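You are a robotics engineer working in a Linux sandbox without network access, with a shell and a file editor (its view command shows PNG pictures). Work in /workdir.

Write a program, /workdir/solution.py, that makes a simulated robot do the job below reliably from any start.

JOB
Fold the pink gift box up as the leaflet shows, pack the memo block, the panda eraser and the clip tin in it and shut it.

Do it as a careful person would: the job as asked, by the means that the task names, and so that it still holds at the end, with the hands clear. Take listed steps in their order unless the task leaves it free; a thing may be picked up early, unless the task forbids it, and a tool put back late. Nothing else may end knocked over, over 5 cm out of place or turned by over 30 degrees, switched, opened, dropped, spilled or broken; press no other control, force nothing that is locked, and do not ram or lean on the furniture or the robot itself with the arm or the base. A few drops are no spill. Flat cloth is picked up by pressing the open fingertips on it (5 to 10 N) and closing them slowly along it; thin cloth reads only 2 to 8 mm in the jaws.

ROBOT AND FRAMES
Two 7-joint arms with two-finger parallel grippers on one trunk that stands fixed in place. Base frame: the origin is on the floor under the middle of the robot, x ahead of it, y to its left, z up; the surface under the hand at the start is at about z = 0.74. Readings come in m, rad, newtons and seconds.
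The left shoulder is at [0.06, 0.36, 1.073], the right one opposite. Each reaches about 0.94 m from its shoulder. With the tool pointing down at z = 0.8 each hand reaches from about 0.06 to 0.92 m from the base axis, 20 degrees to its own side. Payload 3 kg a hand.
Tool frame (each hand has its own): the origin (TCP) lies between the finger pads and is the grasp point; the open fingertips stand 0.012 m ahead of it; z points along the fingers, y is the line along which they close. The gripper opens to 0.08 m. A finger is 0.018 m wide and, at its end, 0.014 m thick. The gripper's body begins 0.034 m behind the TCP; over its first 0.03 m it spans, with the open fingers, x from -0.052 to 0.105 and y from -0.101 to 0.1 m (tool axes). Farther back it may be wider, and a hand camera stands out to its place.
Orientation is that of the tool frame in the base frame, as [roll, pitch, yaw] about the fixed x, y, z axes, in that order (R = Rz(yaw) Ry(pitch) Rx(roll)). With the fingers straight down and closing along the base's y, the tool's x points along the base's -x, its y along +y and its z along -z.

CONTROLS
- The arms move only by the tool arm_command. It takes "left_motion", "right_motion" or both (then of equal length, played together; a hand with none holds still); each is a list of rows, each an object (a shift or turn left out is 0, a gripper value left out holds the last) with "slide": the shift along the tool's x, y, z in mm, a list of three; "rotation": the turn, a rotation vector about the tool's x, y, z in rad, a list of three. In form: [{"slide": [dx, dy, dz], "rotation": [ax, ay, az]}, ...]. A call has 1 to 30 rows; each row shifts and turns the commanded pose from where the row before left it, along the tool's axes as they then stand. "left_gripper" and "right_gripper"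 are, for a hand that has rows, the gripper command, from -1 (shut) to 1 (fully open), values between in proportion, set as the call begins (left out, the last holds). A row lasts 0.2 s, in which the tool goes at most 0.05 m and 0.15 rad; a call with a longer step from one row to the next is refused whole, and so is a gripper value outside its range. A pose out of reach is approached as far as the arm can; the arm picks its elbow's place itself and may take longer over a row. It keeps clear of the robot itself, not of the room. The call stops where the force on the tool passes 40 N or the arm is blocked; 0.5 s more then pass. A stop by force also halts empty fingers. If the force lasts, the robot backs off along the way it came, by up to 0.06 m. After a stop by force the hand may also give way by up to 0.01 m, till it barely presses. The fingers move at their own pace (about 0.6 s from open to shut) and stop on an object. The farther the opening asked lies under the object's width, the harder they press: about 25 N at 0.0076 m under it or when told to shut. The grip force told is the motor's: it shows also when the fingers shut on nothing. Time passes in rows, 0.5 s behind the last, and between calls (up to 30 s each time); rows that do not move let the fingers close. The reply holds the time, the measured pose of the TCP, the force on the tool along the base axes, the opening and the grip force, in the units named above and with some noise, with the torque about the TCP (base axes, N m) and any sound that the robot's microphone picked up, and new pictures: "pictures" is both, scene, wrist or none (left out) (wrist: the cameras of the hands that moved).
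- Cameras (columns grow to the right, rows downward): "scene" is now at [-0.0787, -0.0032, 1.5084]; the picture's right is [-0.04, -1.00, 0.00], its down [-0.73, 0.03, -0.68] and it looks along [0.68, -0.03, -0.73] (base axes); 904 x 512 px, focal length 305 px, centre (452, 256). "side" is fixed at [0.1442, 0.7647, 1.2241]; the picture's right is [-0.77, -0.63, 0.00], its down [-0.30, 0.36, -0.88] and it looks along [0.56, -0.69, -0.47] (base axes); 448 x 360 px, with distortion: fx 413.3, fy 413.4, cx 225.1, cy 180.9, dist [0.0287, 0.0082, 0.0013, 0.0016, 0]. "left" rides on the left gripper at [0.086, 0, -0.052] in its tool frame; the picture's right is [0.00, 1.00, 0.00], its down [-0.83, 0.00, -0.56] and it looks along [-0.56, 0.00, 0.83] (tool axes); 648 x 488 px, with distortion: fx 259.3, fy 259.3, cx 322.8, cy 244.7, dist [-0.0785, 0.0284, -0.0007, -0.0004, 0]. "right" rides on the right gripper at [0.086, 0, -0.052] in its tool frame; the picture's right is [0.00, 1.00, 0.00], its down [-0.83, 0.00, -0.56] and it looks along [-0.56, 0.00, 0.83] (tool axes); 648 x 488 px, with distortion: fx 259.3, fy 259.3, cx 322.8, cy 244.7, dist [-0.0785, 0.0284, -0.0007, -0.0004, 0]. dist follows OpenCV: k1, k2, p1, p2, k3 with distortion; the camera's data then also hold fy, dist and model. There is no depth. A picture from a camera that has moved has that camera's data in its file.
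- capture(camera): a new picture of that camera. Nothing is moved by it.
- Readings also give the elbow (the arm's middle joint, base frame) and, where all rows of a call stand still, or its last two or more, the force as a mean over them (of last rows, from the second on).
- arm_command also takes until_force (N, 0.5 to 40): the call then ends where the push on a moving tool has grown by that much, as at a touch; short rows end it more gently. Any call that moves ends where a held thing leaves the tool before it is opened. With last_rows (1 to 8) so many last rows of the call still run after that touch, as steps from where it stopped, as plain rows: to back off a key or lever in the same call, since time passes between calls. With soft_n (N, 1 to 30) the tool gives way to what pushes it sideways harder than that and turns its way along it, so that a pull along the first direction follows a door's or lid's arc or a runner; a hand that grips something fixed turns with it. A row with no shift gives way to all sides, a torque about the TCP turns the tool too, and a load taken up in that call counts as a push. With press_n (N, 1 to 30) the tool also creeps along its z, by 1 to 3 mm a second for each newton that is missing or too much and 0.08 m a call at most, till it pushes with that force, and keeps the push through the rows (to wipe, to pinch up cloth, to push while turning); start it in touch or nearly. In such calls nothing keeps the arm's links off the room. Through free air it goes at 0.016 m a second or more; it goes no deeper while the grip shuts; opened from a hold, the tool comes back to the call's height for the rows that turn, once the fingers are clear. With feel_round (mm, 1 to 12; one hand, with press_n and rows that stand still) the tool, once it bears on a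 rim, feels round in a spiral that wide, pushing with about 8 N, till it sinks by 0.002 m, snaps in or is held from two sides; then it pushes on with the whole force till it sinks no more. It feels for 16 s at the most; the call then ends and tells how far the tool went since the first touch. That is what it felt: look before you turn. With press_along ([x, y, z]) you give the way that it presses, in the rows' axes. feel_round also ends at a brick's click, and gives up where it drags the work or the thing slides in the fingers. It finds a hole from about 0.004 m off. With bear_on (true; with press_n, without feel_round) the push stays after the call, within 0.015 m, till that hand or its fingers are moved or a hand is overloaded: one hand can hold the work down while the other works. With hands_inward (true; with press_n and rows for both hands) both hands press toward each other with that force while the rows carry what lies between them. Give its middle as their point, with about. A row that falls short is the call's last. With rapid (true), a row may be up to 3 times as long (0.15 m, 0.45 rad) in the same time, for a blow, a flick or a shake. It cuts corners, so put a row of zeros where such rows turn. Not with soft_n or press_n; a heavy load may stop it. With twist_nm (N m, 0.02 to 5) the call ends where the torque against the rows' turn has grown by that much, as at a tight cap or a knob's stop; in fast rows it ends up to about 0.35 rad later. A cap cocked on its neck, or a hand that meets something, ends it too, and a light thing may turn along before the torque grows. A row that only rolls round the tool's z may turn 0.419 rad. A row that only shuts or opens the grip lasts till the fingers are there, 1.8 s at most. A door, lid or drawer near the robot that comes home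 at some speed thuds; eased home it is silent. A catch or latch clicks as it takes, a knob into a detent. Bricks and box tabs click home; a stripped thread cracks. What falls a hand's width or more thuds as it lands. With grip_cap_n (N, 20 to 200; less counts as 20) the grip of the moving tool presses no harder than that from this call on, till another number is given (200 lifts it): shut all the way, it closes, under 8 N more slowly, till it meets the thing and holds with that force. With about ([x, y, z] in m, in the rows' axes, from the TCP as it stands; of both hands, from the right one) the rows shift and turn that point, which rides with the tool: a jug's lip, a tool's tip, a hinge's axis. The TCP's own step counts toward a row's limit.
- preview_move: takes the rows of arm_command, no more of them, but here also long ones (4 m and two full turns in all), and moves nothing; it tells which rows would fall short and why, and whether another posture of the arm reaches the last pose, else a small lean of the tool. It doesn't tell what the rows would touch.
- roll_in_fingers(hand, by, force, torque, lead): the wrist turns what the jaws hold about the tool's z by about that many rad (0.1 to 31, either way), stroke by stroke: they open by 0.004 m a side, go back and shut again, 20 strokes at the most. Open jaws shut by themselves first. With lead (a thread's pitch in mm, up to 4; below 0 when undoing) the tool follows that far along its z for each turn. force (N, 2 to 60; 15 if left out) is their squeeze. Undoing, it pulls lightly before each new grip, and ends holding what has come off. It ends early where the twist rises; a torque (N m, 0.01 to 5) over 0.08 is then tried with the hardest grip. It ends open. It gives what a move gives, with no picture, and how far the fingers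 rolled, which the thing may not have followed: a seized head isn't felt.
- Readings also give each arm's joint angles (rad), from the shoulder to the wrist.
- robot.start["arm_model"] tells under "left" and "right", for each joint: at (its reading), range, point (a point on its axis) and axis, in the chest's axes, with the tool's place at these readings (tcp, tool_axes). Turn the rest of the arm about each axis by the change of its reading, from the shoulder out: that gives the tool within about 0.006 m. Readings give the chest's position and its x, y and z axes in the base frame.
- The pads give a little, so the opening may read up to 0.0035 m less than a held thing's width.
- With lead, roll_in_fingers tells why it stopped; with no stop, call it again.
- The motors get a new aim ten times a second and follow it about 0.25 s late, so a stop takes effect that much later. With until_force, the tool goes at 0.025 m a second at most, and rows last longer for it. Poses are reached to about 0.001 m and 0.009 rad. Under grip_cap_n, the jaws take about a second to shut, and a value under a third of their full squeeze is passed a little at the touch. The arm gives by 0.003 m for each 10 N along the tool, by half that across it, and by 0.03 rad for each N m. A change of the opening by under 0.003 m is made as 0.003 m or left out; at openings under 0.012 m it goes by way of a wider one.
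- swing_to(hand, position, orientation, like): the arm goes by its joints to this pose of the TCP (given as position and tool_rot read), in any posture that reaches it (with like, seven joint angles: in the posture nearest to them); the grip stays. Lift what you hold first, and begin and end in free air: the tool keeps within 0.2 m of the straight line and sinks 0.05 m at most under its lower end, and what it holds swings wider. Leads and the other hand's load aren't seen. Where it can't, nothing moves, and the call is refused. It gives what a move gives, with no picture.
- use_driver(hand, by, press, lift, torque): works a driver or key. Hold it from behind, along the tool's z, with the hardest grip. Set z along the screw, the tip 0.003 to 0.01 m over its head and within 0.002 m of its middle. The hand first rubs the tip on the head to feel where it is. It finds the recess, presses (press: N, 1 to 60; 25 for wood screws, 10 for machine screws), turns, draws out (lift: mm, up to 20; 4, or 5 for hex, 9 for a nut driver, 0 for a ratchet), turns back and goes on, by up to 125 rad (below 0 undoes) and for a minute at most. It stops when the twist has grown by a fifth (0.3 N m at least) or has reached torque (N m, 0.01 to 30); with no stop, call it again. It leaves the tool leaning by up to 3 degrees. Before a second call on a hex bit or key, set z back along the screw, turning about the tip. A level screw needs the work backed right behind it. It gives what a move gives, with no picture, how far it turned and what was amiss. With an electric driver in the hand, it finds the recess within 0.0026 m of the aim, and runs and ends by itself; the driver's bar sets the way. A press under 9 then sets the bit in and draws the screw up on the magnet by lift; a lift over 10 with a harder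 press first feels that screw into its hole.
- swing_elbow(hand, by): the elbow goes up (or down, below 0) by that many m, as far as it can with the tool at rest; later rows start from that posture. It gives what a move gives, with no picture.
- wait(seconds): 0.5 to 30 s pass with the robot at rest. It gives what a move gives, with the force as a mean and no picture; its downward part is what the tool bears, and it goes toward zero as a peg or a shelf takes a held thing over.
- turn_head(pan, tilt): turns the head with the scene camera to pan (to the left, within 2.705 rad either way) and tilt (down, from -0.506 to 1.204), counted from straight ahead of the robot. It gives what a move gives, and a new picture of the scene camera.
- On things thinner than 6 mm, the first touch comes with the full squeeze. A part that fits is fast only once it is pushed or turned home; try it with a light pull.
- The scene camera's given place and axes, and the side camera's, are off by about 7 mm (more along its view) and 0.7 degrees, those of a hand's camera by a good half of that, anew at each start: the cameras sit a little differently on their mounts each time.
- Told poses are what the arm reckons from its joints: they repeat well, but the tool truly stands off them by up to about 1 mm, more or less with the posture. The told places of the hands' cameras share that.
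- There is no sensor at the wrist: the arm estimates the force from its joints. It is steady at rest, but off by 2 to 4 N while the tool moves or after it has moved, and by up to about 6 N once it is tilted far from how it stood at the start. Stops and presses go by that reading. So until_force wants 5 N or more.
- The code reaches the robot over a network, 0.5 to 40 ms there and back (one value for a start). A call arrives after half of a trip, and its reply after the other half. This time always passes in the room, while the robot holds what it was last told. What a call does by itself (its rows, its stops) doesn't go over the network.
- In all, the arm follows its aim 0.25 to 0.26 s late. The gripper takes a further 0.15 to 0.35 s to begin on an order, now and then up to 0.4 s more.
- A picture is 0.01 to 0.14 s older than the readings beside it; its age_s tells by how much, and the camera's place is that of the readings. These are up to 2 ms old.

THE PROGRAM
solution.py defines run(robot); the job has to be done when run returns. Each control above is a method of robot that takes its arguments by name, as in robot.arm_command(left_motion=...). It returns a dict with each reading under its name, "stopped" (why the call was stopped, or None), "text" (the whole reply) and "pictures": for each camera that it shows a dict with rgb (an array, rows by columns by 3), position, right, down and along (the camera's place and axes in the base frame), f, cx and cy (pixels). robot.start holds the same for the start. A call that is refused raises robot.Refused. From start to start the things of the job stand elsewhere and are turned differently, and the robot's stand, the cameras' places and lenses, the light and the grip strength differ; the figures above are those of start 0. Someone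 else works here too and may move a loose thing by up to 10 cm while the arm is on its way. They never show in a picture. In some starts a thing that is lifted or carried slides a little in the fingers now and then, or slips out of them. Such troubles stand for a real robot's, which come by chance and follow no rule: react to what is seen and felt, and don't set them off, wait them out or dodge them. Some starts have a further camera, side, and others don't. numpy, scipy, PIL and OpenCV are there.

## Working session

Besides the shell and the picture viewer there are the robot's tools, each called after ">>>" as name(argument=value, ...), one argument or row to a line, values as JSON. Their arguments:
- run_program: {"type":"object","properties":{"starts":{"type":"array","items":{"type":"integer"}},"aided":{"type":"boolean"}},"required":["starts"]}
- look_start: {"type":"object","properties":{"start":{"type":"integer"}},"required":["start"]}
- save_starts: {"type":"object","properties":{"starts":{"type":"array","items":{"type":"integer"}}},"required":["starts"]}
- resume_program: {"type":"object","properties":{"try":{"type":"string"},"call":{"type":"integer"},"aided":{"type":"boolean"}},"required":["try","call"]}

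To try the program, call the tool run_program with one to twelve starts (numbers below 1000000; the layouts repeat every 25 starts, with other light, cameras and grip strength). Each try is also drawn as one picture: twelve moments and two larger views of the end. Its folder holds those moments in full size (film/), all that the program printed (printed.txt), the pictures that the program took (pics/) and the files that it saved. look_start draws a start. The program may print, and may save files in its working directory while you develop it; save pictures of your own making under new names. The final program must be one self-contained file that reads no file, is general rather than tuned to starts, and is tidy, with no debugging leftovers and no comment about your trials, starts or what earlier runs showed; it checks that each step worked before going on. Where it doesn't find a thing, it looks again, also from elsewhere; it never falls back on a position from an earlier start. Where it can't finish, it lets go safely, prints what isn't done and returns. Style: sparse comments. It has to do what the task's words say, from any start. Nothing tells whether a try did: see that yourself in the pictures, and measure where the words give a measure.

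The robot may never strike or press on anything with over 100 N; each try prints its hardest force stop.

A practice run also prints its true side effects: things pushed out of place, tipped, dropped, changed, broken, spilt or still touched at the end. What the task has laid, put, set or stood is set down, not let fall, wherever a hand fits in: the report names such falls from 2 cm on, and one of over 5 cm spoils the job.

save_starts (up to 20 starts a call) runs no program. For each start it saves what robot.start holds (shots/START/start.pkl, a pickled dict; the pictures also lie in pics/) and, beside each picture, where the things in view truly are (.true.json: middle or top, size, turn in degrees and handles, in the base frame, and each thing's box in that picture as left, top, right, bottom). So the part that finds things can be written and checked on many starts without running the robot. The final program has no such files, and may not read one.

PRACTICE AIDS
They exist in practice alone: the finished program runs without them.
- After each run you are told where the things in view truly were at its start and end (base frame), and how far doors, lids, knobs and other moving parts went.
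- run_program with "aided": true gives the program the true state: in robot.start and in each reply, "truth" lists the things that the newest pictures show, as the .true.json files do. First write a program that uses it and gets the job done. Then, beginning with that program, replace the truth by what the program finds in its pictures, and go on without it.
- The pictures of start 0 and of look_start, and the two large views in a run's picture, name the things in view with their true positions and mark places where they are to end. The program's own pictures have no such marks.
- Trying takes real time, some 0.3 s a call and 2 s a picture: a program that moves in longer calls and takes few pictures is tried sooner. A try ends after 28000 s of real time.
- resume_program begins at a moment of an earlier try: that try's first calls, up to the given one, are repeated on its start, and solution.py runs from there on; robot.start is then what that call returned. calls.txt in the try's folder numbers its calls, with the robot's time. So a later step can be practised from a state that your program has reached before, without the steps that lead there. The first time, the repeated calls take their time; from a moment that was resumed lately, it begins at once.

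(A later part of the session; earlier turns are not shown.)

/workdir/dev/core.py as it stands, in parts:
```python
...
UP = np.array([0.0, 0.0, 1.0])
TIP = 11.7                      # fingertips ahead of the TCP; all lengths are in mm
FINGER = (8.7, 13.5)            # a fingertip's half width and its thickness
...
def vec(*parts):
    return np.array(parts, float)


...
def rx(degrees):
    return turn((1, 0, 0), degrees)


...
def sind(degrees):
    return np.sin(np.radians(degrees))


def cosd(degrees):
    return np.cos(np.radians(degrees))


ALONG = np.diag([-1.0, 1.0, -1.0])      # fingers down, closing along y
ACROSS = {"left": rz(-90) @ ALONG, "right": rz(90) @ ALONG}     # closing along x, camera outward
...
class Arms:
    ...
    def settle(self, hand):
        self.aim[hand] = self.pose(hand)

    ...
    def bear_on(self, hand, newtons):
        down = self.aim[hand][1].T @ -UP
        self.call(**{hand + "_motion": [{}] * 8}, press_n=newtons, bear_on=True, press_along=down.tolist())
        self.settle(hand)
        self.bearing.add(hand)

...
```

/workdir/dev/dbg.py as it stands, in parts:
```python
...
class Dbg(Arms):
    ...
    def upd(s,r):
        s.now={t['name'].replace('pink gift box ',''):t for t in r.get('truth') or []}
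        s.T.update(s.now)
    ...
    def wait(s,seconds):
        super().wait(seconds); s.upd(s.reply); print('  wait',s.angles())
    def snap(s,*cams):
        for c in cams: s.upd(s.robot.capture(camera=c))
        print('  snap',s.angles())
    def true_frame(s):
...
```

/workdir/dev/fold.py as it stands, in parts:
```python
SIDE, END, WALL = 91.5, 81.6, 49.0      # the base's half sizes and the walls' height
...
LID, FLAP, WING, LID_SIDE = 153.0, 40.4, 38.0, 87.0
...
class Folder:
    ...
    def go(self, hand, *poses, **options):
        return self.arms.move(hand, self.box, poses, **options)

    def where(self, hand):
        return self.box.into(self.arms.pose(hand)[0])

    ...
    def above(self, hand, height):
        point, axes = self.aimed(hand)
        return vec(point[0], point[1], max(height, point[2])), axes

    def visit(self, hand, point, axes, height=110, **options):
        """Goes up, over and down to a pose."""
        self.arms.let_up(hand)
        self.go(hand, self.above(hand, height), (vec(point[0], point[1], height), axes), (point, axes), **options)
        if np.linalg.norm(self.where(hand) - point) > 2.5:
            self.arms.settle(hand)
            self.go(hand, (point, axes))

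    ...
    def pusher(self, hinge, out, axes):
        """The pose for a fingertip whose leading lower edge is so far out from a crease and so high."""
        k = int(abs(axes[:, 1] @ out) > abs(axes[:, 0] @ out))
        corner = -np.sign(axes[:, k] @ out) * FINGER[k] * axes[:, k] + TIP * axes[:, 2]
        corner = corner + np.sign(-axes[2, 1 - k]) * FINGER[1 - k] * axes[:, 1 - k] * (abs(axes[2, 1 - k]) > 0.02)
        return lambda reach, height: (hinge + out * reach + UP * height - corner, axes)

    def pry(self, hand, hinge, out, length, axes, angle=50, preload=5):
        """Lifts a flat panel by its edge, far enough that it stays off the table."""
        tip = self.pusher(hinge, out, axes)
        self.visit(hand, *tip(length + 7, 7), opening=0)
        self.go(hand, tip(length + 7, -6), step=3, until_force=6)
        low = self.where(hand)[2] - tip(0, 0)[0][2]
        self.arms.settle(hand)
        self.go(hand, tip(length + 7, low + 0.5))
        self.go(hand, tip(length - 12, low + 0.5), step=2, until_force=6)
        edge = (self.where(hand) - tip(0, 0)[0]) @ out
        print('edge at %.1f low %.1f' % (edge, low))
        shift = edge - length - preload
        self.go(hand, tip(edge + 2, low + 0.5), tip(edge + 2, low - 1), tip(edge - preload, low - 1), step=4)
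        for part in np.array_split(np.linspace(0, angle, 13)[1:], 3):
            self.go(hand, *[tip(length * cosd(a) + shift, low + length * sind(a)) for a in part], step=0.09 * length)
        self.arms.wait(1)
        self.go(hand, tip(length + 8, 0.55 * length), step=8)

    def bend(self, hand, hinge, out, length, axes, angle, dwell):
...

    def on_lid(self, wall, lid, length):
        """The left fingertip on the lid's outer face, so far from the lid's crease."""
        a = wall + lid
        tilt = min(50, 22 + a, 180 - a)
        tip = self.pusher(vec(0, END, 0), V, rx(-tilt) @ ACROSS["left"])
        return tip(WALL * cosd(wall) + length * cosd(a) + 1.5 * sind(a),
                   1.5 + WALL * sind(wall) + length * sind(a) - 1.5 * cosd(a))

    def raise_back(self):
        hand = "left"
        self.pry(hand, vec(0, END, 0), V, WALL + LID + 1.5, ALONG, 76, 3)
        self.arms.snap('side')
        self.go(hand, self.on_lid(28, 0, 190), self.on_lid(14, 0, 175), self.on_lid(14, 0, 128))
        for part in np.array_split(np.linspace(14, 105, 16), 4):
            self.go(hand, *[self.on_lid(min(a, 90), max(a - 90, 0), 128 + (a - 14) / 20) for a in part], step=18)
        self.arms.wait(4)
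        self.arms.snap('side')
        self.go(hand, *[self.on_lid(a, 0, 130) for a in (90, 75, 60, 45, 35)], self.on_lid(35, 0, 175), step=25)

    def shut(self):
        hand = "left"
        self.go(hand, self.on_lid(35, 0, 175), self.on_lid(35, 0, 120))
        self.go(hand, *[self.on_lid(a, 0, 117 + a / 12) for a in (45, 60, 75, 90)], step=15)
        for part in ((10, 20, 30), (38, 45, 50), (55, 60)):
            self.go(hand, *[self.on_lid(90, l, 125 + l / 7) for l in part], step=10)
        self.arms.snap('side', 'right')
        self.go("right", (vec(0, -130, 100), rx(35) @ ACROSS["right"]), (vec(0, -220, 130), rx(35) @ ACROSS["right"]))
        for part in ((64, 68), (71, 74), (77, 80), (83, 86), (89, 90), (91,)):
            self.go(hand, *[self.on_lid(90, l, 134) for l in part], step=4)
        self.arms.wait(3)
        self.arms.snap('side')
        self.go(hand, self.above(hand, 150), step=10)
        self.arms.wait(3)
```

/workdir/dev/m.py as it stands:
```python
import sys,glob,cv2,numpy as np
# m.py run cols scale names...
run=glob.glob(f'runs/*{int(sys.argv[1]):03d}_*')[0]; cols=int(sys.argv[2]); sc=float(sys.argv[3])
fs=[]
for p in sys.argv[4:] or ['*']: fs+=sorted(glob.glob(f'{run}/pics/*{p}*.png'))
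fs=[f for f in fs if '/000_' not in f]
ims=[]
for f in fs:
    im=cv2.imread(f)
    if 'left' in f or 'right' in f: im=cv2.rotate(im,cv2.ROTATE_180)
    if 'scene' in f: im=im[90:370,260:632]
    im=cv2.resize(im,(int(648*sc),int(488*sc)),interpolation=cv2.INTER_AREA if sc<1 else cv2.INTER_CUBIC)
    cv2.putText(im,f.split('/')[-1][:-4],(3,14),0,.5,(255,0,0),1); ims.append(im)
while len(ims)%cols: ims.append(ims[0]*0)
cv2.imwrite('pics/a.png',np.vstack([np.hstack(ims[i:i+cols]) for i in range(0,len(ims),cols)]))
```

>>> resume_program(
  try="028_start0",
  call=153,
  aided=true,
)

```text
start 0: the program ran to its end; ended at 464 s after 93 calls; force stops 0; side effects: none; picture: runs/036_start0/film.png
truly, at the start (base frame, m): pink gift box middle [0.591, 0.111, 0.741], turned -13.0 degrees; memo block middle [0.663, -0.159, 0.753], turned 112.0 degrees; pink gift box inside top [0.591, 0.113, 0.743], turned -13.0 degrees; panda eraser middle [0.587, -0.185, 0.752], turned 103.0 degrees; clip tin middle [0.746, -0.131, 0.753], turned 109.0 degrees; pink gift box left side middle [0.478, 0.136, 0.741], turned to 0.0 degrees (shut 90.0, open 0.0); pink gift box left back ear middle [0.501, 0.239, 0.741], turned to 0.0 degrees (shut 90.0, open 0.0); blue present tray middle [0.67, -0.157, 0.746], turned 19.0 degrees; pink gift box back wall middle [0.614, 0.215, 0.741], turned to -0.0 degrees (shut 90.0, open 0.0); pink gift box left front ear middle [0.454, 0.031, 0.741], turned to -0.0 degrees (shut 90.0, open 0.0); pink gift box front wall middle [0.568, 0.007, 0.741], turned to -0.0 degrees (shut 90.0, open 0.0); pink gift box left lid wing middle [0.533, 0.339, 0.741], turned to 0.0 degrees (shut 90.0, open 0.0); pink gift box wall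 top middle [0.562, -0.02, 0.741], turned to -0.0 degrees (shut 90.0, open 0.0); pink gift box inner wall middle [0.556, -0.047, 0.741], turned to 0.0 degrees (shut 90.0, open 0.0); pink gift box lid middle [0.636, 0.313, 0.741], turned to 0.0 degrees (shut 90.0, open 0.0); pink gift box right side middle [0.704, 0.086, 0.741], turned to 0.0 degrees (shut 90.0, open 0.0)
truly, at the end (base frame, m): pink gift box middle [0.544, 0.112, 0.741], turned 0.0 degrees; memo block middle [0.663, -0.159, 0.753], turned 112.0 degrees; pink gift box inside top [0.544, 0.113, 0.743], turned 0.0 degrees; panda eraser middle [0.587, -0.185, 0.752], turned 103.0 degrees; clip tin middle [0.746, -0.131, 0.753], turned 109.0 degrees; pink gift box wall top middle [0.545, 0.033, 0.791], turned to 80.8 degrees (shut 90.0, open 0.0); pink gift box inner wall middle [0.545, 0.037, 0.767], turned to 98.3 degrees (shut 90.0, open 0.0); pink gift box front wall middle [0.545, 0.03, 0.766], turned to 89.5 degrees (shut 90.0, open 0.0); pink gift box left front ear middle [0.482, 0.033, 0.767], turned to 89.6 degrees (shut 90.0, open 0.0); pink gift box right front ear middle [0.607, 0.034, 0.767], turned to 89.6 degrees (shut 90.0, open 0.0); pink gift box left side middle [0.452, 0.111, 0.766], turned to 88.8 degrees (shut 90.0, open 0.0); pink gift box right side middle [0.636, 0.112, 0.766], turned to 88.8 degrees (shut 90.0, open 0.0); blue present tray middle [0.67, -0.157, 0.746], turned 19.0 degrees; pink gift box left back ear middle [0.479, 0.189, 0.767], turned to 91.3 degrees (shut 90.0, open 0.0); pink gift box right back ear middle [0.608, 0.19, 0.767], turned to 91.0 degrees (shut 90.0, open 0.0); pink gift box back wall middle [0.543, 0.218, 0.743], turned to 3.5 degrees (shut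 90.0, open 0.0)
truly, parts that move: pink gift box left side turns from 90 (shut) to 0 (open) degrees: 0 at the start, 0 to 88.8 on the way, 88.8 at the end; pink gift box left back ear turns from 90 (shut) to 0 (open) degrees: 0 at the start, 0 to 91.5 on the way, 91.3 at the end; pink gift box back wall turns from 90 (shut) to 0 (open) degrees: -0 at the start, -0.3 to 3.8 on the way, 3.5 at the end; pink gift box left front ear turns from 90 (shut) to 0 (open) degrees: -0 at the start, -0 to 90.4 on the way, 89.6 at the end; pink gift box front wall turns from 90 (shut) to 0 (open) degrees: -0 at the start, -0 to 90.1 on the way, 89.5 at the end; pink gift box left lid wing turns from 90 (shut) to 0 (open) degrees: 0 at the start, -0.7 to 120.2 on the way, 67.1 at the end; pink gift box wall top turns from 90 (shut) to 0 (open) degrees: -0 at the start, -0 to 80.8 on the way, 80.8 at the end; pink gift box inner wall turns from 90 (shut) to 0 (open) degrees: 0 at the start, 0 to 100 on the way, 98.3 at the end
.8]  F [ 1 -1  0] w30 |o3 [2 1 2] -0   
45 r [  0.1 -86.   73.3]   F [ 1  0 -2] w60 |o2 [2 1 2] -0  fw=90 lfe=90 rfe=90 
46 r [  0.4 -85.7  62.9] e[0.4 0.3 6.2]  F [0 0 0] w60 |o2 [2 1 2] -0   TOUCH
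47 r [  0.7 -85.6  62.6]   F [-3 -2 18] w61/2N |o2 [2 1 1] -0   
frame [543.3 111.9] 0.6 4 t=393
48 l [  0.3 304.9  19.1]   F [1 1 0] w0/19N |o20 [0 0 2] -1   
49 l [ -0.4 305.   12.7] e[-0.4 -0.6  7. ]  F [ 0  2 -1] w0/20N |o18 [1 0 2] -1   TOUCH
50 l [  0.1 305.8  12.6]   F [ 1  1 -1] w0/20N |o19 [1 0 2] -1   
51 l [  0.4 297.6  12.8] e[ 0.4 11.  -0.4]  F [0 2 0] w0/20N |o19 [1 0 2] -1  lf=109 TOUCH
edge at 202.5 low 1.0
52 l [ -0.  297.6  12.2] e[-0.   3.   0.5]  F [1 8 0] w0/20N |o19 [1 0 2] -1  lf=110 
53 l [  0.  275.7  99.2]   F [ 1  4 -1] w0/19N |o19 [ 1 -1  2] -1  lf=99 lfe=90 rfe=90 l=15 
54 l [ -0.4 220.1 170.1]   F [ 0  3 -2] w0/19N |o18 [ 1 -1  1] -1  lfe=90 rfe=90 lf=97 l=5 
55 l [ -0.2 140.1 209.4]   F [-1  1 -1] w0/20N |o18 [ 1 -1  1] -1  bw=2 
  wait 
56 l [  0.4 305.8 123.9]   F [0 1 0] w0/20N |o19 [ 1 -1  1] -1   
  snap 
57 l [  0.3 268.4  47.3]   F [ 1  4 -2] w0/19N |o18 [ 1 -1  1] -1  lf=139 l=7 
58 l [  0.  246.9  95.8]   F [3 2 0] w0/20N |o18 [ 1 -1  1] -1  lf=98 
59 l [ -0.2 195.4 150.8]   F [2 1 0] w0/19N |o18 [ 1 -1  1] -1   
60 l [  0.1 125.8 179.5]   F [2 2 0] w0/20N |o18 [ 1 -1  1] -1  bw=4 
61 l [ -0.1  61.7 179.6] e[-0.1 -1.6 -0.2]  F [ 2  1 -1] w0/19N |o18 [ 1 -1  1] -1   
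  wait 
  snap 
62 l [ -0.  279.9 129.8]   F [1 1 0] w0/19N |o18 [ 1 -1  1] -1   
63 l [  0.1 235.3  97.9]   F [2 1 0] w0/19N |o19 [ 1 -1  1] -1   
64 l [ -0.5  96.1 175.9] e[-0.5 -1.5  0. ]  F [ 1  0 -1] w0/20N |o19 [1 0 1] -1   
65 l [ -0.6  31.9 163.3]   F [ 2  0 -2] w0/19N |o18 [1 0 1] -1   
66 l [  0.1  -5.  139.4]   F [3 1 0] w0/19N |o18 [1 0 1] -1   
67 l [ -0.1 -21.3 124.2]   F [ 0  1 -1] w0/20N |o17 [1 0 2] -1   
  snap 
68 r [ -3.3 -86.5  79.5] e[-0.8 -0.4 16.9]  F [ 0 -1 -1] w60 |o2 [1 0 1] -1   
69 r [   0.1 -220.   129.8]   F [1 0 0] w60 |o3 [1 0 1] -1   
70 l [ -0.6 -31.4 109.2] e[-0.6 -1.8 -0.5]  F [ 2  2 -1] w0/20N |o1 [1 0 1] -1   
71 l [ -0.9 -36.4  97.6]   F [0 1 0] w0/20N |o1 [1 0 1] -1   
72 l [  0.2 -40.7  85.3]   F [-1  2  0] w0/20N |o1 [1 0 1] -1   
73 l [ -0.4 -43.6  72.2]   F [-1  1 -2] w0/20N |o1 [1 0 1] -1   
74 l [ -0.2 -44.8  63.1]   F [ 0  0 -1] w0/20N |o1 [1 0 1] -1   
75 l [ -0.1 -45.3  60.9]   F [ 0  0 -1] w0/20N |o1 [1 0 1] -1   
  wait 
  snap 
76 l [ -0.7 -45.  149. ]   F [ 1  0 -1] w0/20N |o1 [1 0 1] -1   
  wait 
  snap
```

```bash
cd /workdir && sed -n '12,52p' runs/036_start0/printed.txt | cut -c1-120 | grep -E "wait|lw=|lf="; grep -n "39[0-9]\.[0-9] s" runs/036_start0/calls.txt
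python - <<'E'
s=open('dev/fold.py').read()
s=s.replace("def pry(self, hand, hinge, out, length, axes, angle=50, preload=5):","def pry(self, hand, hinge, out, length, axes, angle=50, preload=5, purchase=0):")
s=s.replace("np.linspace(0, angle, 13)[1:], 3):\n            self.go(hand, *[tip(length * cosd(a) + shift, low + length * sind(a)) for a in part]","np.linspace(0, angle, 13)[1:], 3):\n            self.go(hand, *[tip(length * cosd(a) + shift, low + max(0, length * sind(a) - purchase)) for a in part]")
s=s.replace("""        self.pry(hand, vec(0, END, 0), V, WALL + LID + 1.5, ALONG, 76, 3)
""","""        self.pry(hand, vec(0, END, 0), V, WALL + LID + 1.5, ALONG, 32, 3)
        self.pry(hand, vec(0, END, 0), V, WALL + LID + 1.5, ALONG, 76, 2, 8)
""")
open('dev/fold.py','w').write(s)
E
cat > dev/p.py <<'E'


def run(robot):
    a=Dbg(robot); a.upd(robot.start); f=Folder(a); a.bearing.add('right')
    f.box=a.true_frame()
    f.raise_back()
    f.shut()
    a.snap('side','right')
E
cat dev/core.py dev/dbg.py dev/fold.py dev/p.py > solution.py
```

```text
9 l [137.2 257.   24.1] e[ 3.   1.5 -0.3]  F [12  3 -4] w0/20N |o28 [1 1 2] 1  rlw=16 
10 l [132.4 256.9  35.4] e[2.9 1.4 1. ]  F [11  4 -2] w0/20N |o29 [1 2 2] 1  rlw=33 
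11 l [124.7 256.7  44.2] e[2.5 1.3 1.6]  F [ 9  2 -1] w0/20N |o28 [1 2 2] 1  rlw=50 
  wait 
12 l [146.4 255.5  33.2]   F [-1  0 -1] w0/20N |o28 [1 2 2] 1  rlw=23 
14 l [114.  255.2  38.7]   F [ 5  1 -4] w0/20N |o29 [1 2 2] 1  rlw=70 
15 l [ 84.9 254.9  40.3]   F [ 8  1 -2] w0/19N |o28 [2 2 2] 1  rlw=120 
  wait rlw=121
16 l [122.4 255.7  42.4]   F [-1  1 -2] w0/20N |o29 [2 2 2] 1  rlw=68 
21 l [-140.   255.9    7.4] e[-2.5  0.4 -0.2]  F [-8  4  0] w0/19N |o27 [2 2 2] 1  llw=-1 
22 l [-138.4  256.4   17.7] e[-2.5  0.9 -1.8]  F [-6  3 -4] w0/20N |o26 [3 1 2] 1  llw=14 
23 l [-133.7  256.5   28.1] e[-2.4  1.  -1.4]  F [-9  3 -2] w0/20N |o28 [3 1 2] -0  llw=30 
24 l [-126.7  256.6   37.5] e[-2.8  1.2 -0.2]  F [-9  3  2] w0/19N |o27 [3 1 2] -0  llw=46 
  wait llw=47
25 l [-146.3  255.9   33.5]   F [ 1  1 -1] w0/20N |o28 [3 1 2] -0  llw=22 
27 l [-114.1  255.8   39.8]   F [-5  3  1] w0/19N |o28 [3 1 2] -0  llw=69 
28 l [-84.5 256.   39.9]   F [-4  1  0] w0/20N |o28 [3 1 2] -0  llw=120 
  wait 
29 l [-121.3  255.4   42.4]   F [ 1  2 -1] w0/20N |o28 [3 1 2] -0  llw=67 
35 l [ 50.1 336.8  23.4] e[ 0.1  4.3 -0.5]  F [ 3 12 -2] w0/19N |o28 [3 1 2] -0  lf=16 
36 l [ 50.2 331.7  35.1] e[0.2 4.1 0.6]  F [ 3 11  0] w0/20N |o28 [3 1 2] -0  lf=34 
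37 l [ 50.4 322.8  45.3] e[0.4 3.  2.1]  F [2 8 3] w0/19N |o28 [3 1 2] -0  lf=53 
  wait 
38 l [ 49.8 345.2  34.1]   F [ 1  2 -1] w0/20N |o28 [3 1 2] -0  lf=25 
40 l [  0.3 294.1  44.3]   F [ 0  5 -1] w0/19N |o29 [3 1 2] -0  lf=91 
41 l [ -0.  259.4  24.4]   F [0 3 0] w0/20N |o28 [3 1 2] -0  lf=165 
  wait 
205:205 391.1 s arm_command
206:206 393.2 s arm_command
207:207 397.3 s arm_command
208:208 398.7 s arm_command
209:209 399.4 s arm_command
```

>>> resume_program(
  try="036_start0",
  call=206,
  aided=true,
)

```text
start 0: the program ran to its end; ended at 480 s after 50 calls; force stops 2, the hardest at 45 N; side effects: gift lid is still touched; picture: runs/037_start0/film.png
truly, at the start (base frame, m): pink gift box middle [0.591, 0.111, 0.741], turned -13.0 degrees; memo block middle [0.663, -0.159, 0.753], turned 112.0 degrees; pink gift box inside top [0.591, 0.113, 0.743], turned -13.0 degrees; panda eraser middle [0.587, -0.185, 0.752], turned 103.0 degrees; clip tin middle [0.746, -0.131, 0.753], turned 109.0 degrees; pink gift box left side middle [0.478, 0.136, 0.741], turned to 0.0 degrees (shut 90.0, open 0.0); pink gift box left back ear middle [0.501, 0.239, 0.741], turned to 0.0 degrees (shut 90.0, open 0.0); blue present tray middle [0.67, -0.157, 0.746], turned 19.0 degrees; pink gift box back wall middle [0.614, 0.215, 0.741], turned to -0.0 degrees (shut 90.0, open 0.0); pink gift box left front ear middle [0.454, 0.031, 0.741], turned to -0.0 degrees (shut 90.0, open 0.0); pink gift box front wall middle [0.568, 0.007, 0.741], turned to -0.0 degrees (shut 90.0, open 0.0); pink gift box left lid wing middle [0.533, 0.339, 0.741], turned to 0.0 degrees (shut 90.0, open 0.0); pink gift box wall top middle [0.562, -0.02, 0.741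], turned to -0.0 degrees (shut 90.0, open 0.0); pink gift box inner wall middle [0.556, -0.047, 0.741], turned to 0.0 degrees (shut 90.0, open 0.0); pink gift box lid middle [0.636, 0.313, 0.741], turned to 0.0 degrees (shut 90.0, open 0.0); pink gift box right side middle [0.704, 0.086, 0.741], turned to 0.0 degrees (shut 90.0, open 0.0)
truly, at the end (base frame, m): pink gift box middle [0.548, 0.027, 0.741], turned 1.0 degrees; memo block middle [0.663, -0.159, 0.753], turned 112.0 degrees; pink gift box inside top [0.548, 0.029, 0.743], turned 1.0 degrees; panda eraser middle [0.587, -0.185, 0.752], turned 103.0 degrees; pink gift box lid middle [0.547, 0.081, 0.846], turned to 62.8 degrees (shut 90.0, open 0.0); pink gift box lid flap middle [0.549, 0.02, 0.892], turned to 97.0 degrees (shut 90.0, open 0.0); pink gift box wall top middle [0.55, -0.051, 0.791], turned to 80.4 degrees (shut 90.0, open 0.0); pink gift box left lid wing middle [0.441, 0.076, 0.848], turned to 2.8 degrees (shut 90.0, open 0.0); pink gift box right lid wing middle [0.653, 0.081, 0.848], turned to 2.9 degrees (shut 90.0, open 0.0); pink gift box front wall middle [0.55, -0.055, 0.766], turned to 89.5 degrees (shut 90.0, open 0.0); pink gift box inner wall middle [0.55, -0.048, 0.768], turned to 98.7 degrees (shut 90.0, open 0.0); pink gift box left front ear middle [0.488, -0.053, 0.766], turned to 89.6 degrees (shut 90.0, open 0.0); pink gift box back wall middle [0.546, 0.119, 0.764], turned to 65.6 degrees (shut 90.0, open 0.0); pink gift box right front ear middle [0.613, -0.05, 0.766], turned to 89.6 degrees (shut 90.0, open 0.0); pink gift box left back ear middle [0.482, 0.103, 0.766], turned to 91.6 degrees (shut 90.0, open 0.0); pink gift box right back ear middle [0.611, 0.106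, 0.766], turned to 91.2 degrees (shut 90.0, open 0.0)
truly, parts that move: pink gift box left side turns from 90 (shut) to 0 (open) degrees: 0 at the start, 0 to 89.1 on the way, 89.1 at the end; pink gift box left back ear turns from 90 (shut) to 0 (open) degrees: 0 at the start, 0 to 110.5 on the way, 91.6 at the end; pink gift box back wall turns from 90 (shut) to 0 (open) degrees: -0 at the start, -0.2 to 91.3 on the way, 65.6 at the end; pink gift box left front ear turns from 90 (shut) to 0 (open) degrees: -0 at the start, -0 to 90.9 on the way, 89.6 at the end; pink gift box front wall turns from 90 (shut) to 0 (open) degrees: -0 at the start, -0 to 90.5 on the way, 89.5 at the end; pink gift box left lid wing turns from 90 (shut) to 0 (open) degrees: 0 at the start, -18.5 to 120.2 on the way, 2.8 at the end; pink gift box wall top turns from 90 (shut) to 0 (open) degrees: -0 at the start, -0 to 80.6 on the way, 80.4 at the end; pink gift box inner wall turns from 90 (shut) to 0 (open) degrees: 0 at the start, 0 to 98.7 on the way, 98.7 at the end
e[-0.   1.9  0.6]  F [1 5 0] w0/20N |o19 [ 1 -1  1] 0   
15 l [  0.4 276.6  91.8]   F [3 5 0] w0/20N |o18 [ 1 -1  1] -1  lf=100 lfe=90 rfe=90 l=12 
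16 l [  0.2 220.4 162.1]   F [ 2  3 -1] w0/20N |o19 [ 1 -1  2] -1 1 lf=98 fw=90 l=27 
17 l [  0.3 140.2 201.7]   F [-1  2  0] w0/19N |o18 [ 1 -1  2] -1  l=28 
  wait 
18 l [  0.6 305.8 123.7]   F [0 2 1] w0/20N |o18 [ 1 -1  1] -1  l=9 
  snap 
19 l [ -0.1 266.9  47.4]   F [ 1  0 -1] w0/19N |o19 [ 1 -1  1] -1   
20 l [  0.3 247.   96.3]   F [1 0 0] w0/20N |o18 [ 1 -1  1] -1  l=11 
21 l [ -0.2 195.5 150.9]   F [ 2  1 -2] w0/20N |o18 [ 1 -1  2] -1 1 l=18 
22 l [  0.1 125.3 179.9]   F [ 1  0 -2] w0/19N |o19 [ 1 -1  2] -1 1 l=23 
23 l [  0.6  62.8 179.5]   F [1 1 0] w0/19N |o19 [ 1 -1  2] -1   
  wait 
  snap 
24 l [  0.3 279.9 129.5]   F [ 1 -1  0] w0/20N |o18 [ 1 -1  1] -1  l=11 
25 l [  0.2 234.7  97.7]   F [1 0 0] w0/19N |o18 [ 1 -1  1] -1   
26 l [  0.5  96.7 175.4]   F [ 0  1 -2] w0/19N |o18 [ 1 -1  2] -1  l=18 
27 l [  0.8  32.1 163.8]   F [ 0  2 -1] w0/20N |o18 [ 1 -1  3] -1 1 l=29 
28 l [  1.8   2.  150.3] e[ 1.8  6.5 10.3]  F [-9 17 30] w0/20N |o20 [ 2 -1  5] -1 2 l=42 rlw=65 llw=65 
29 l [  4.4   1.9 151.2] e[ 4.4 21.8 26.8] ea10 F [3 2 2] w10 |o4 [ 2 -2  5] 0 2 rlw=63 llw=63 stopped in row 2 (left hand): the force on the tool passed its limit at 45 N (the readings are from after the stop); the commanded pose is now the measured one
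  snap 
30 r [ -0.5 -89.8  86. ] e[ 2.1 -3.7 23.2]  F [ 1 -1  0] w60 |o1 [  6 -13   1] 0  l=41 fw=90 
31 r [   0.2 -219.7  130.4]   F [ 1  1 -1] w60 |o2 [  5 -17   1] 0  l=39 bw=91 lbe=94 rbe=94 
32 l [  2.1 -13.6 134.7] e[ 2.1 16.  25. ] ea9 F [2 1 0] w0 |o2 [  4 -36   1] 0  l=43 llw=59 rlw=59 lbe=95 stopped in row 9 (left hand): the force on the tool passed its limit at 40 N (the readings are from after the stop); the commanded pose is now the measured one
33 l [  1.3 -35.9  99.5] e[ 1.3 -0.7  1.8]  F [1 2 4] w0 |o1 [  4 -39   1] 0  l=66 llw=18 bw=91 rlw=18 lbe=110 
34 l [  1.  -39.2  86.5]   F [1 1 3] w0 |o2 [  4 -38   1] 0  l=74 llw=7 rlw=7 lbe=107 
35 l [  1.3 -42.3  74.6] e[1.3 0.2 2.2]  F [1 2 3] w0 |o1 [  4 -37   1] 0  l=82 llw=-5 
36 l [  1.7 -43.9  66.6] e[ 1.7 -0.2  2.9]  F [-1  4  6] w0 |o2 [  4 -37   1] 0  l=88 llw=-14 
37 l [  1.8 -44.2  65.4] e[ 1.8 -0.3  3.9]  F [-2  4  8] w0 |o2 [  4 -37   1] 0  l=88 lfe=90 llw=-16 rfe=90 
  wait l=89 llw=-18
  snap 
38 l [  0.4 -44.5 149.5]   F [ 1  1 -2] w0 |o2 [  4 -85   1] 0  l=63 llw=3 rlw=3 bw=66 lbe=92 
  wait 
  snap
```

```bash
cd /workdir && python - <<'E'
s=open('dev/fold.py').read()
old=s[s.index('    def raise_back'):]
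new='''    def raise_back(self):
        hand, radius = "left", 208
        tip = self.pusher(vec(0, END, 0), V, ALONG)
        self.visit(hand, *tip(radius + 28, 18), opening=0)
        for part in np.array_split(np.linspace(5, 108, 20), 5):
            self.go(hand, *[tip(radius * cosd(a), radius * sind(a)) for a in part], step=20)
        self.arms.wait(4)
        self.arms.snap('side')
        self.go(hand, *[tip(radius * cosd(a), radius * sind(a)) for a in (95, 80, 65, 50)], tip(200, 170), step=25)

    def on_flap(self, lid, flap, length):
        """The right fingertips on the flap's outer face, so far from its crease."""
        a = 90 + lid + flap
        tip = self.pusher(vec(0, END, 0), -V, rx(35) @ ACROSS["right"])
        return tip(LID * sind(lid) - length * cosd(a) - 1.5 * sind(a),
                   1.5 + WALL + LID * cosd(lid) + length * sind(a) - 1.5 * cosd(a))

    def shut(self):
        hand = "left"
        self.go(hand, self.on_lid(35, 0, 215), self.on_lid(25, 0, 190), self.on_lid(25, 0, 130))
        self.go(hand, *[self.on_lid(a, 0, 128 + a / 30) for a in (45, 60, 75, 90)], step=15)
        for part in ((10, 20, 30), (38, 47)):
            self.go(hand, *[self.on_lid(90, l, 131 + l / 15) for l in part], step=10)
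        self.go("right", (vec(0, -130, 80), rx(35) @ ACROSS["right"]), (vec(0, -170, 110), rx(35) @ ACROSS["right"]), opening=40)
        self.go(hand, *[self.on_lid(86, l, 133) for l in (58, 66, 74)], step=6)
        self.arms.snap('side', 'right')
'''
s=s.replace(old,new)
open('dev/fold.py','w').write(s)
E
cat > dev/p.py <<'E'


def run(robot):
    a=Dbg(robot); a.upd(robot.start); f=Folder(a); a.bearing.add('right')
    L=ACROSS['left']; R=ACROSS['right']
    f.box=a.true_frame()
    f.go('left',(f.where('left')+20*UP,rx(-10)@L)); a.settle('left')
    f.pry('left',vec(50,END+WALL+LID,0),V,FLAP,ALONG)
    f.bend('left',vec(0,END+WALL+LID,0),V,FLAP,L,98,2)
    f.go('left',f.above('left',110))
    T=rx(35)@R
    f.visit('right',vec(0,-86,TIP+62),T,opening=60)
    f.go('right',(vec(0,-86,TIP+45),T),step=4,until_force=6)
    a.bear_on('right',18)
    f.box=a.true_frame()
    f.raise_back()
    f.shut()
E
cat dev/core.py dev/dbg.py dev/fold.py dev/p.py > solution.py
```

```text
(no output)
```

>>> resume_program(
  try="028_start0",
  call=200,
  aided=true,
)

```text
start 0: the program ran to its end; ended at 449 s after 39 calls; force stops 0; side effects: gift lid is still touched; picture: runs/038_start0/film.png
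truly, at the start (base frame, m): pink gift box middle [0.591, 0.111, 0.741], turned -13.0 degrees; memo block middle [0.663, -0.159, 0.753], turned 112.0 degrees; pink gift box inside top [0.591, 0.113, 0.743], turned -13.0 degrees; panda eraser middle [0.587, -0.185, 0.752], turned 103.0 degrees; clip tin middle [0.746, -0.131, 0.753], turned 109.0 degrees; pink gift box left side middle [0.478, 0.136, 0.741], turned to 0.0 degrees (shut 90.0, open 0.0); pink gift box left back ear middle [0.501, 0.239, 0.741], turned to 0.0 degrees (shut 90.0, open 0.0); blue present tray middle [0.67, -0.157, 0.746], turned 19.0 degrees; pink gift box back wall middle [0.614, 0.215, 0.741], turned to -0.0 degrees (shut 90.0, open 0.0); pink gift box left front ear middle [0.454, 0.031, 0.741], turned to -0.0 degrees (shut 90.0, open 0.0); pink gift box front wall middle [0.568, 0.007, 0.741], turned to -0.0 degrees (shut 90.0, open 0.0); pink gift box left lid wing middle [0.533, 0.339, 0.741], turned to 0.0 degrees (shut 90.0, open 0.0); pink gift box wall top middle [0.562, -0.02, 0.741], turned to -0.0 degrees (shut 90.0, open 0.0); pink gift box inner wall middle [0.556, -0.047, 0.741], turned to 0.0 degrees (shut 90.0, open 0.0); pink gift box lid middle [0.636, 0.313, 0.741], turned to 0.0 degrees (shut 90.0, open 0.0); pink gift box right side middle [0.704, 0.086, 0.741], turned to 0.0 degrees (shut 90.0, open 0.0)
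truly, at the end (base frame, m): pink gift box middle [0.545, 0.105, 0.741], turned 0.0 degrees; panda eraser middle [0.587, -0.185, 0.752], turned 103.0 degrees; pink gift box lid middle [0.545, 0.115, 0.82], turned to 66.7 degrees (shut 90.0, open 0.0); pink gift box lid flap middle [0.546, 0.027, 0.84], turned to 51.7 degrees (shut 90.0, open 0.0); pink gift box wall top middle [0.546, 0.026, 0.791], turned to 80.5 degrees (shut 90.0, open 0.0); pink gift box inner wall middle [0.546, 0.03, 0.768], turned to 98.5 degrees (shut 90.0, open 0.0); pink gift box left lid wing middle [0.458, 0.104, 0.804], turned to 88.3 degrees (shut 90.0, open 0.0); pink gift box right lid wing middle [0.633, 0.106, 0.804], turned to 88.0 degrees (shut 90.0, open 0.0); pink gift box front wall middle [0.546, 0.023, 0.766], turned to 89.5 degrees (shut 90.0, open 0.0); pink gift box left side middle [0.453, 0.104, 0.766], turned to 88.7 degrees (shut 90.0, open 0.0); pink gift box right side middle [0.637, 0.105, 0.766], turned to 88.7 degrees (shut 90.0, open 0.0); pink gift box back wall middle [0.545, 0.186, 0.766], turned to 90.5 degrees (shut 90.0, open 0.0); pink gift box left back ear middle [0.48, 0.182, 0.767], turned to 91.3 degrees (shut 90.0, open 0.0); pink gift box right back ear middle [0.609, 0.183, 0.767], turned to 91.0 degrees (shut 90.0, open 0.0); blue present tray middle [0.67, -0.157, 0.746], turned 19.0 degrees; gift box leaflet middle [0.955, 0.256, 0.873], turned -90.0 degrees
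truly, parts that move: pink gift box left side turns from 90 (shut) to 0 (open) degrees: 0 at the start, 0 to 88.8 on the way, 88.7 at the end; pink gift box left back ear turns from 90 (shut) to 0 (open) degrees: 0 at the start, 0 to 91.4 on the way, 91.3 at the end; pink gift box back wall turns from 90 (shut) to 0 (open) degrees: -0 at the start, -0.2 to 90.5 on the way, 90.5 at the end; pink gift box left front ear turns from 90 (shut) to 0 (open) degrees: -0 at the start, -0 to -0 on the way, -0 at the end; pink gift box front wall turns from 90 (shut) to 0 (open) degrees: -0 at the start, -0 to 90.4 on the way, 89.5 at the end; pink gift box left lid wing turns from 90 (shut) to 0 (open) degrees: 0 at the start, 0 to 88.4 on the way, 88.3 at the end; pink gift box wall top turns from 90 (shut) to 0 (open) degrees: -0 at the start, -0 to 80.5 on the way, 80.5 at the end; pink gift box inner wall turns from 90 (shut) to 0 (open) degrees: 0 at the start, 0 to 98.6 on the way, 98.5 at the end
99 wt=80 fw=90 
2 l [ 49.9 344.9  19.8]   F [ 1  1 -1] w0/20N |o31 [0 0 2] 0   
3 l [ 49.7 344.6  12.3] e[-0.3  0.1  6.6]  F [1 1 0] w0/19N |o30 [0 0 2] 0   TOUCH
4 l [ 50.1 344.2  12.5]   F [ 0  1 -1] w0/20N |o30 [0 0 2] 0   
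5 l [ 49.9 337.9  12.4] e[-0.1 12.4 -0.4]  F [ 0  3 -1] w0/20N |o29 [0 0 2] 0   TOUCH
edge at 40.8 low 0.6
6 l [ 50.3 337.5  12.1] e[0.3 4.6 0.8]  F [ 3 11  0] w0/20N |o30 [0 0 2] 0   
7 l [ 50.3 334.8  23.3] e[ 0.3  3.6 -0.6]  F [ 3  8 -3] w0/19N |o30 [0 0 2] 0  lf=16 
8 l [ 50.1 330.   34.7] e[0.1 3.7 0.2]  F [3 9 0] w0/20N |o30 [0 0 2] 0  lf=34 
9 l [ 50.2 320.8  44.8] e[0.2 2.3 1.6]  F [1 7 3] w0/19N |o30 [0 0 2] 0  lf=54 
  wait 
10 l [ 50.2 346.1  33.7]   F [2 2 0] w0/19N |o30 [0 0 2] -1  lf=26 
11 l [ -0.1 339.4  15.7]   F [1 1 0] w0/20N |o31 [0 0 2] 0   
12 l [  0.1 314.2  37. ]   F [ 1  4 -3] w0/19N |o30 [0 0 2] 0  lf=60 
13 l [  0.  287.2  46. ]   F [ 1  5 -1] w0/20N |o30 [0 0 2] 0  lf=102 
  wait 
14 l [  0.4 314.   43.4]   F [ 2  2 -1] w0/20N |o30 [0 0 2] 0  lf=60 
15 l [ -0.8 314.9 110.2]   F [ 1  3 -1] w0/20N |o29 [0 0 2] 0  lf=56 
16 r [ -4.3 160.6  21.2] e[-3.9 -3.   5. ]  F [0 1 0] w30 |o3 [-1 -1  2] 0   
17 r [  0.8 -85.9  73. ]   F [1 0 0] w60 |o2 [-1 -1  2] 0   
18 r [  1.3 -85.9  63.5] e[1.3 0.1 6.8]  F [1 1 1] w60 |o2 [ 0 -1  2] 0   TOUCH
19 r [  1.6 -85.6  63.3]   F [-3 -1 17] w61 |o2 [ 0 -1  1] 0   
frame [545.8 114.1] 0.6 7 t=414
20 l [ -0.  331.2  30.3]   F [0 2 0] w0/20N |o20 [0 0 1] 0   
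21 l [ -0.1 289.2  86.9]   F [ 1  3 -1] w0/20N |o18 [0 0 2] 0  lf=80 l=8 bw=8 
22 l [ -0.3 247.5 154.2]   F [1 3 0] w0/19N |o18 [0 0 3] 0 1 lf=78 fw=90 l=18 bw=21 
23 l [ -0.3 184.6 200.7]   F [ 0  2 -1] w0/19N |o18 [0 0 2] 0 1 lf=74 l=25 bw=38 
24 l [ -0.9 108.2 220.4]   F [-1  2  1] w0/20N |o18 [0 0 1] 0  lf=72 fw=90 bw=60 
25 l [ -1.1  31.1 211. ]   F [1 1 0] w0/20N |o18 [0 0 1] 0  bw=81 
  wait 
  snap 
26 l [ -0.3 295.1 182.6]   F [ 1  2 -2] w0/20N |o18 [0 0 1] 0  lf=56 l=10 bw=34 
27 l [ -0.4 259.   78.4]   F [1 0 1] w0/19N |o18 [0 0 1] 0   
28 l [ -1.   97.5 184. ] e[-1.  -0.2  1.6]  F [ 2  2 -2] w0/20N |o19 [0 0 2] 0  l=18 bw=77 
29 l [ -1.2  31.6 168.6]   F [4 2 0] w0/19N |o18 [0 0 2] 0 1 l=29 bw=90 
30 l [ -1.   -1.2 147.1]   F [ 1  2 -1] w0/20N |o18 [0 0 3] 0 1 l=46 
31 r [  0.7 -85.2  80.3] e[-0.9 -0.2 17. ]  F [ 0 -1 -2] w60 |o2 [ 0 -4  1] 0  l=45 lf=52 
32 r [  -0.1 -169.6  110.3]   F [0 0 0] w40 |o2 [ 0 -6  1] 0   
33 l [ -0.6 -27.1 107.1] e[-0.6  0.2  1.8]  F [1 0 1] w0/20N |o0 [-1 -9  1] -1  l=67 
  snap
```

```bash
cd /workdir && python dev/m.py 38 3 0.66 side right; tail -8 runs/038_start0/calls.txt
```

```text
232 440.8 s arm_command
233 443.1 s arm_command
234 444.6 s arm_command
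235 445.5 s arm_command
236 446.8 s arm_command
237 449.3 s arm_command
238 449.3 s capture
239 449.3 s capture
```

View /workdir/pics/a.png

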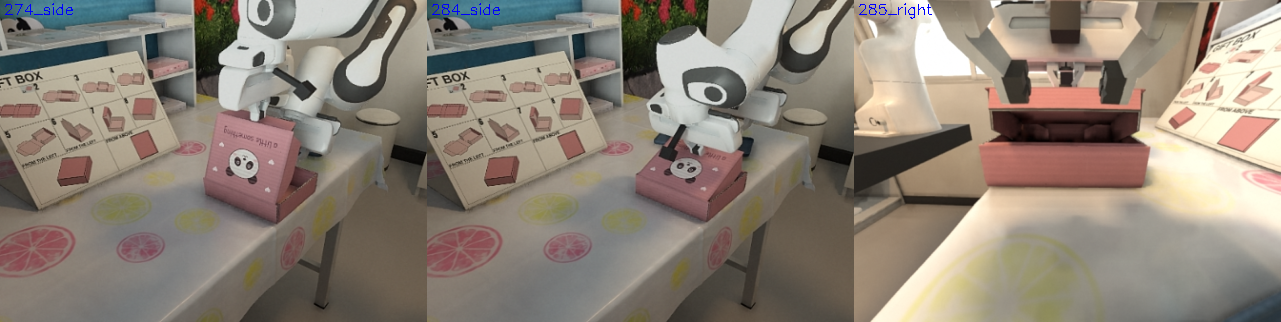

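```bash
cd /workdir && python - <<'E'
s=open('dev/fold.py').read()
old=s[s.index('    def on_lid'):s.index('    def raise_back')]
new='''    def on_lid(self, wall, lid, length):
        """The left fingertip on the lid's outer face; late in the arc it rolls onto its rear edge."""
        a = wall + lid
        tilt = min(50, 195 - a)
        axes = rx(-tilt) @ ACROSS["left"]
        rolled = a > 180 - tilt
        length -= 2 * FINGER[0] * rolled
        point = vec(0, END + WALL * cosd(wall) + length * cosd(a) + 1.5 * sind(a),
                    1.5 + WALL * sind(wall) + length * sind(a) - 1.5 * cosd(a))
        return point - TIP * axes[:, 2] - (1 if rolled else -1) * FINGER[0] * axes[:, 0], axes

'''
s=s.replace(old,new)
old=s[s.index('    def on_flap'):]
new='''    def on_flap(self, lid, flap, length):
        """The right fingertips on the flap's outer face, so far from its crease."""
        a = 90 + lid + flap
        axes = rx(45) @ ACROSS["right"]
        point = vec(0, END - LID * sind(lid) + length * cosd(a) + 1.5 * sind(a),
                    1.5 + WALL + LID * cosd(lid) + length * sind(a) - 1.5 * cosd(a))
        return point - TIP * axes[:, 2] - (1 if a < 225 else -1) * FINGER[0] * axes[:, 0], axes

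    def shut(self):
        hand = "left"
        self.go(hand, self.on_lid(25, 0, 215), self.on_lid(25, 0, 130))
        self.go(hand, *[self.on_lid(a, 0, 128 + a / 30) for a in (45, 60, 75, 90)], step=15)
        for part in ((10, 20, 30), (38, 44, 48)):
            self.go(hand, *[self.on_lid(90, l, 131 + l / 25) for l in part], step=10)
        self.go("right", (vec(0, -130, 80), rx(35) @ ACROSS["right"]), (vec(0, -170, 110), rx(45) @ ACROSS["right"]), opening=40)
        self.go(hand, *[self.on_lid(90, l, 133) for l in (58, 65, 71)], step=6)
        self.arms.snap('side', 'right')
        self.box = self.arms.true_frame()
        self.go("right", self.on_flap(71, 20, 30), self.on_flap(71, 45, 30))
        for part in ((55, 62, 70), (78, 86), (94, 99), (104,)):
            self.go("right", *[self.on_flap(71, f, 30 if f < 64 else 24) for f in part], step=4)
        self.arms.snap('side', 'right')
        for l in (73, 75, 77, 79):
            self.go("right", self.on_flap(l, 103, 22), step=4)
            self.go(hand, self.on_lid(90, l, 133), step=4)
        self.arms.snap('side', 'right')
        self.go("right", self.on_flap(79, 60, 30), (vec(0, -170, 110), rx(45) @ ACROSS["right"]), step=15)
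        for part in ((82, 85), (88, 90), (92,)):
            self.go(hand, *[self.on_lid(90, l, 133) for l in part], step=4)
        self.arms.wait(3)
        self.arms.snap('side')
        for dz in (10, 25, 100):
            self.go(hand, (self.on_lid(90, 90, 133)[0] + dz * UP, self.on_lid(90, 90, 133)[1]), step=10)
        self.arms.wait(3)
        self.arms.wait(10)
'''
s=s.replace(old,new)
open('dev/fold.py','w').write(s)
E
cat > dev/p.py <<'E'


def run(robot):
    a=Dbg(robot); a.upd(robot.start); f=Folder(a); a.bearing.add('right')
    f.box=a.true_frame()
    f.shut()
    a.snap('side')
E
cat dev/core.py dev/dbg.py dev/fold.py dev/p.py > solution.py; sed -n '224,233p' runs/038_start0/calls.txt
```

```text
224 420.9 s arm_command
225 422.2 s arm_command
226 423.5 s arm_command
227 424.8 s arm_command
228 429.3 s wait
229 429.3 s capture
230 432.6 s arm_command
231 436.9 s arm_command
232 440.8 s arm_command
233 443.1 s arm_command
```

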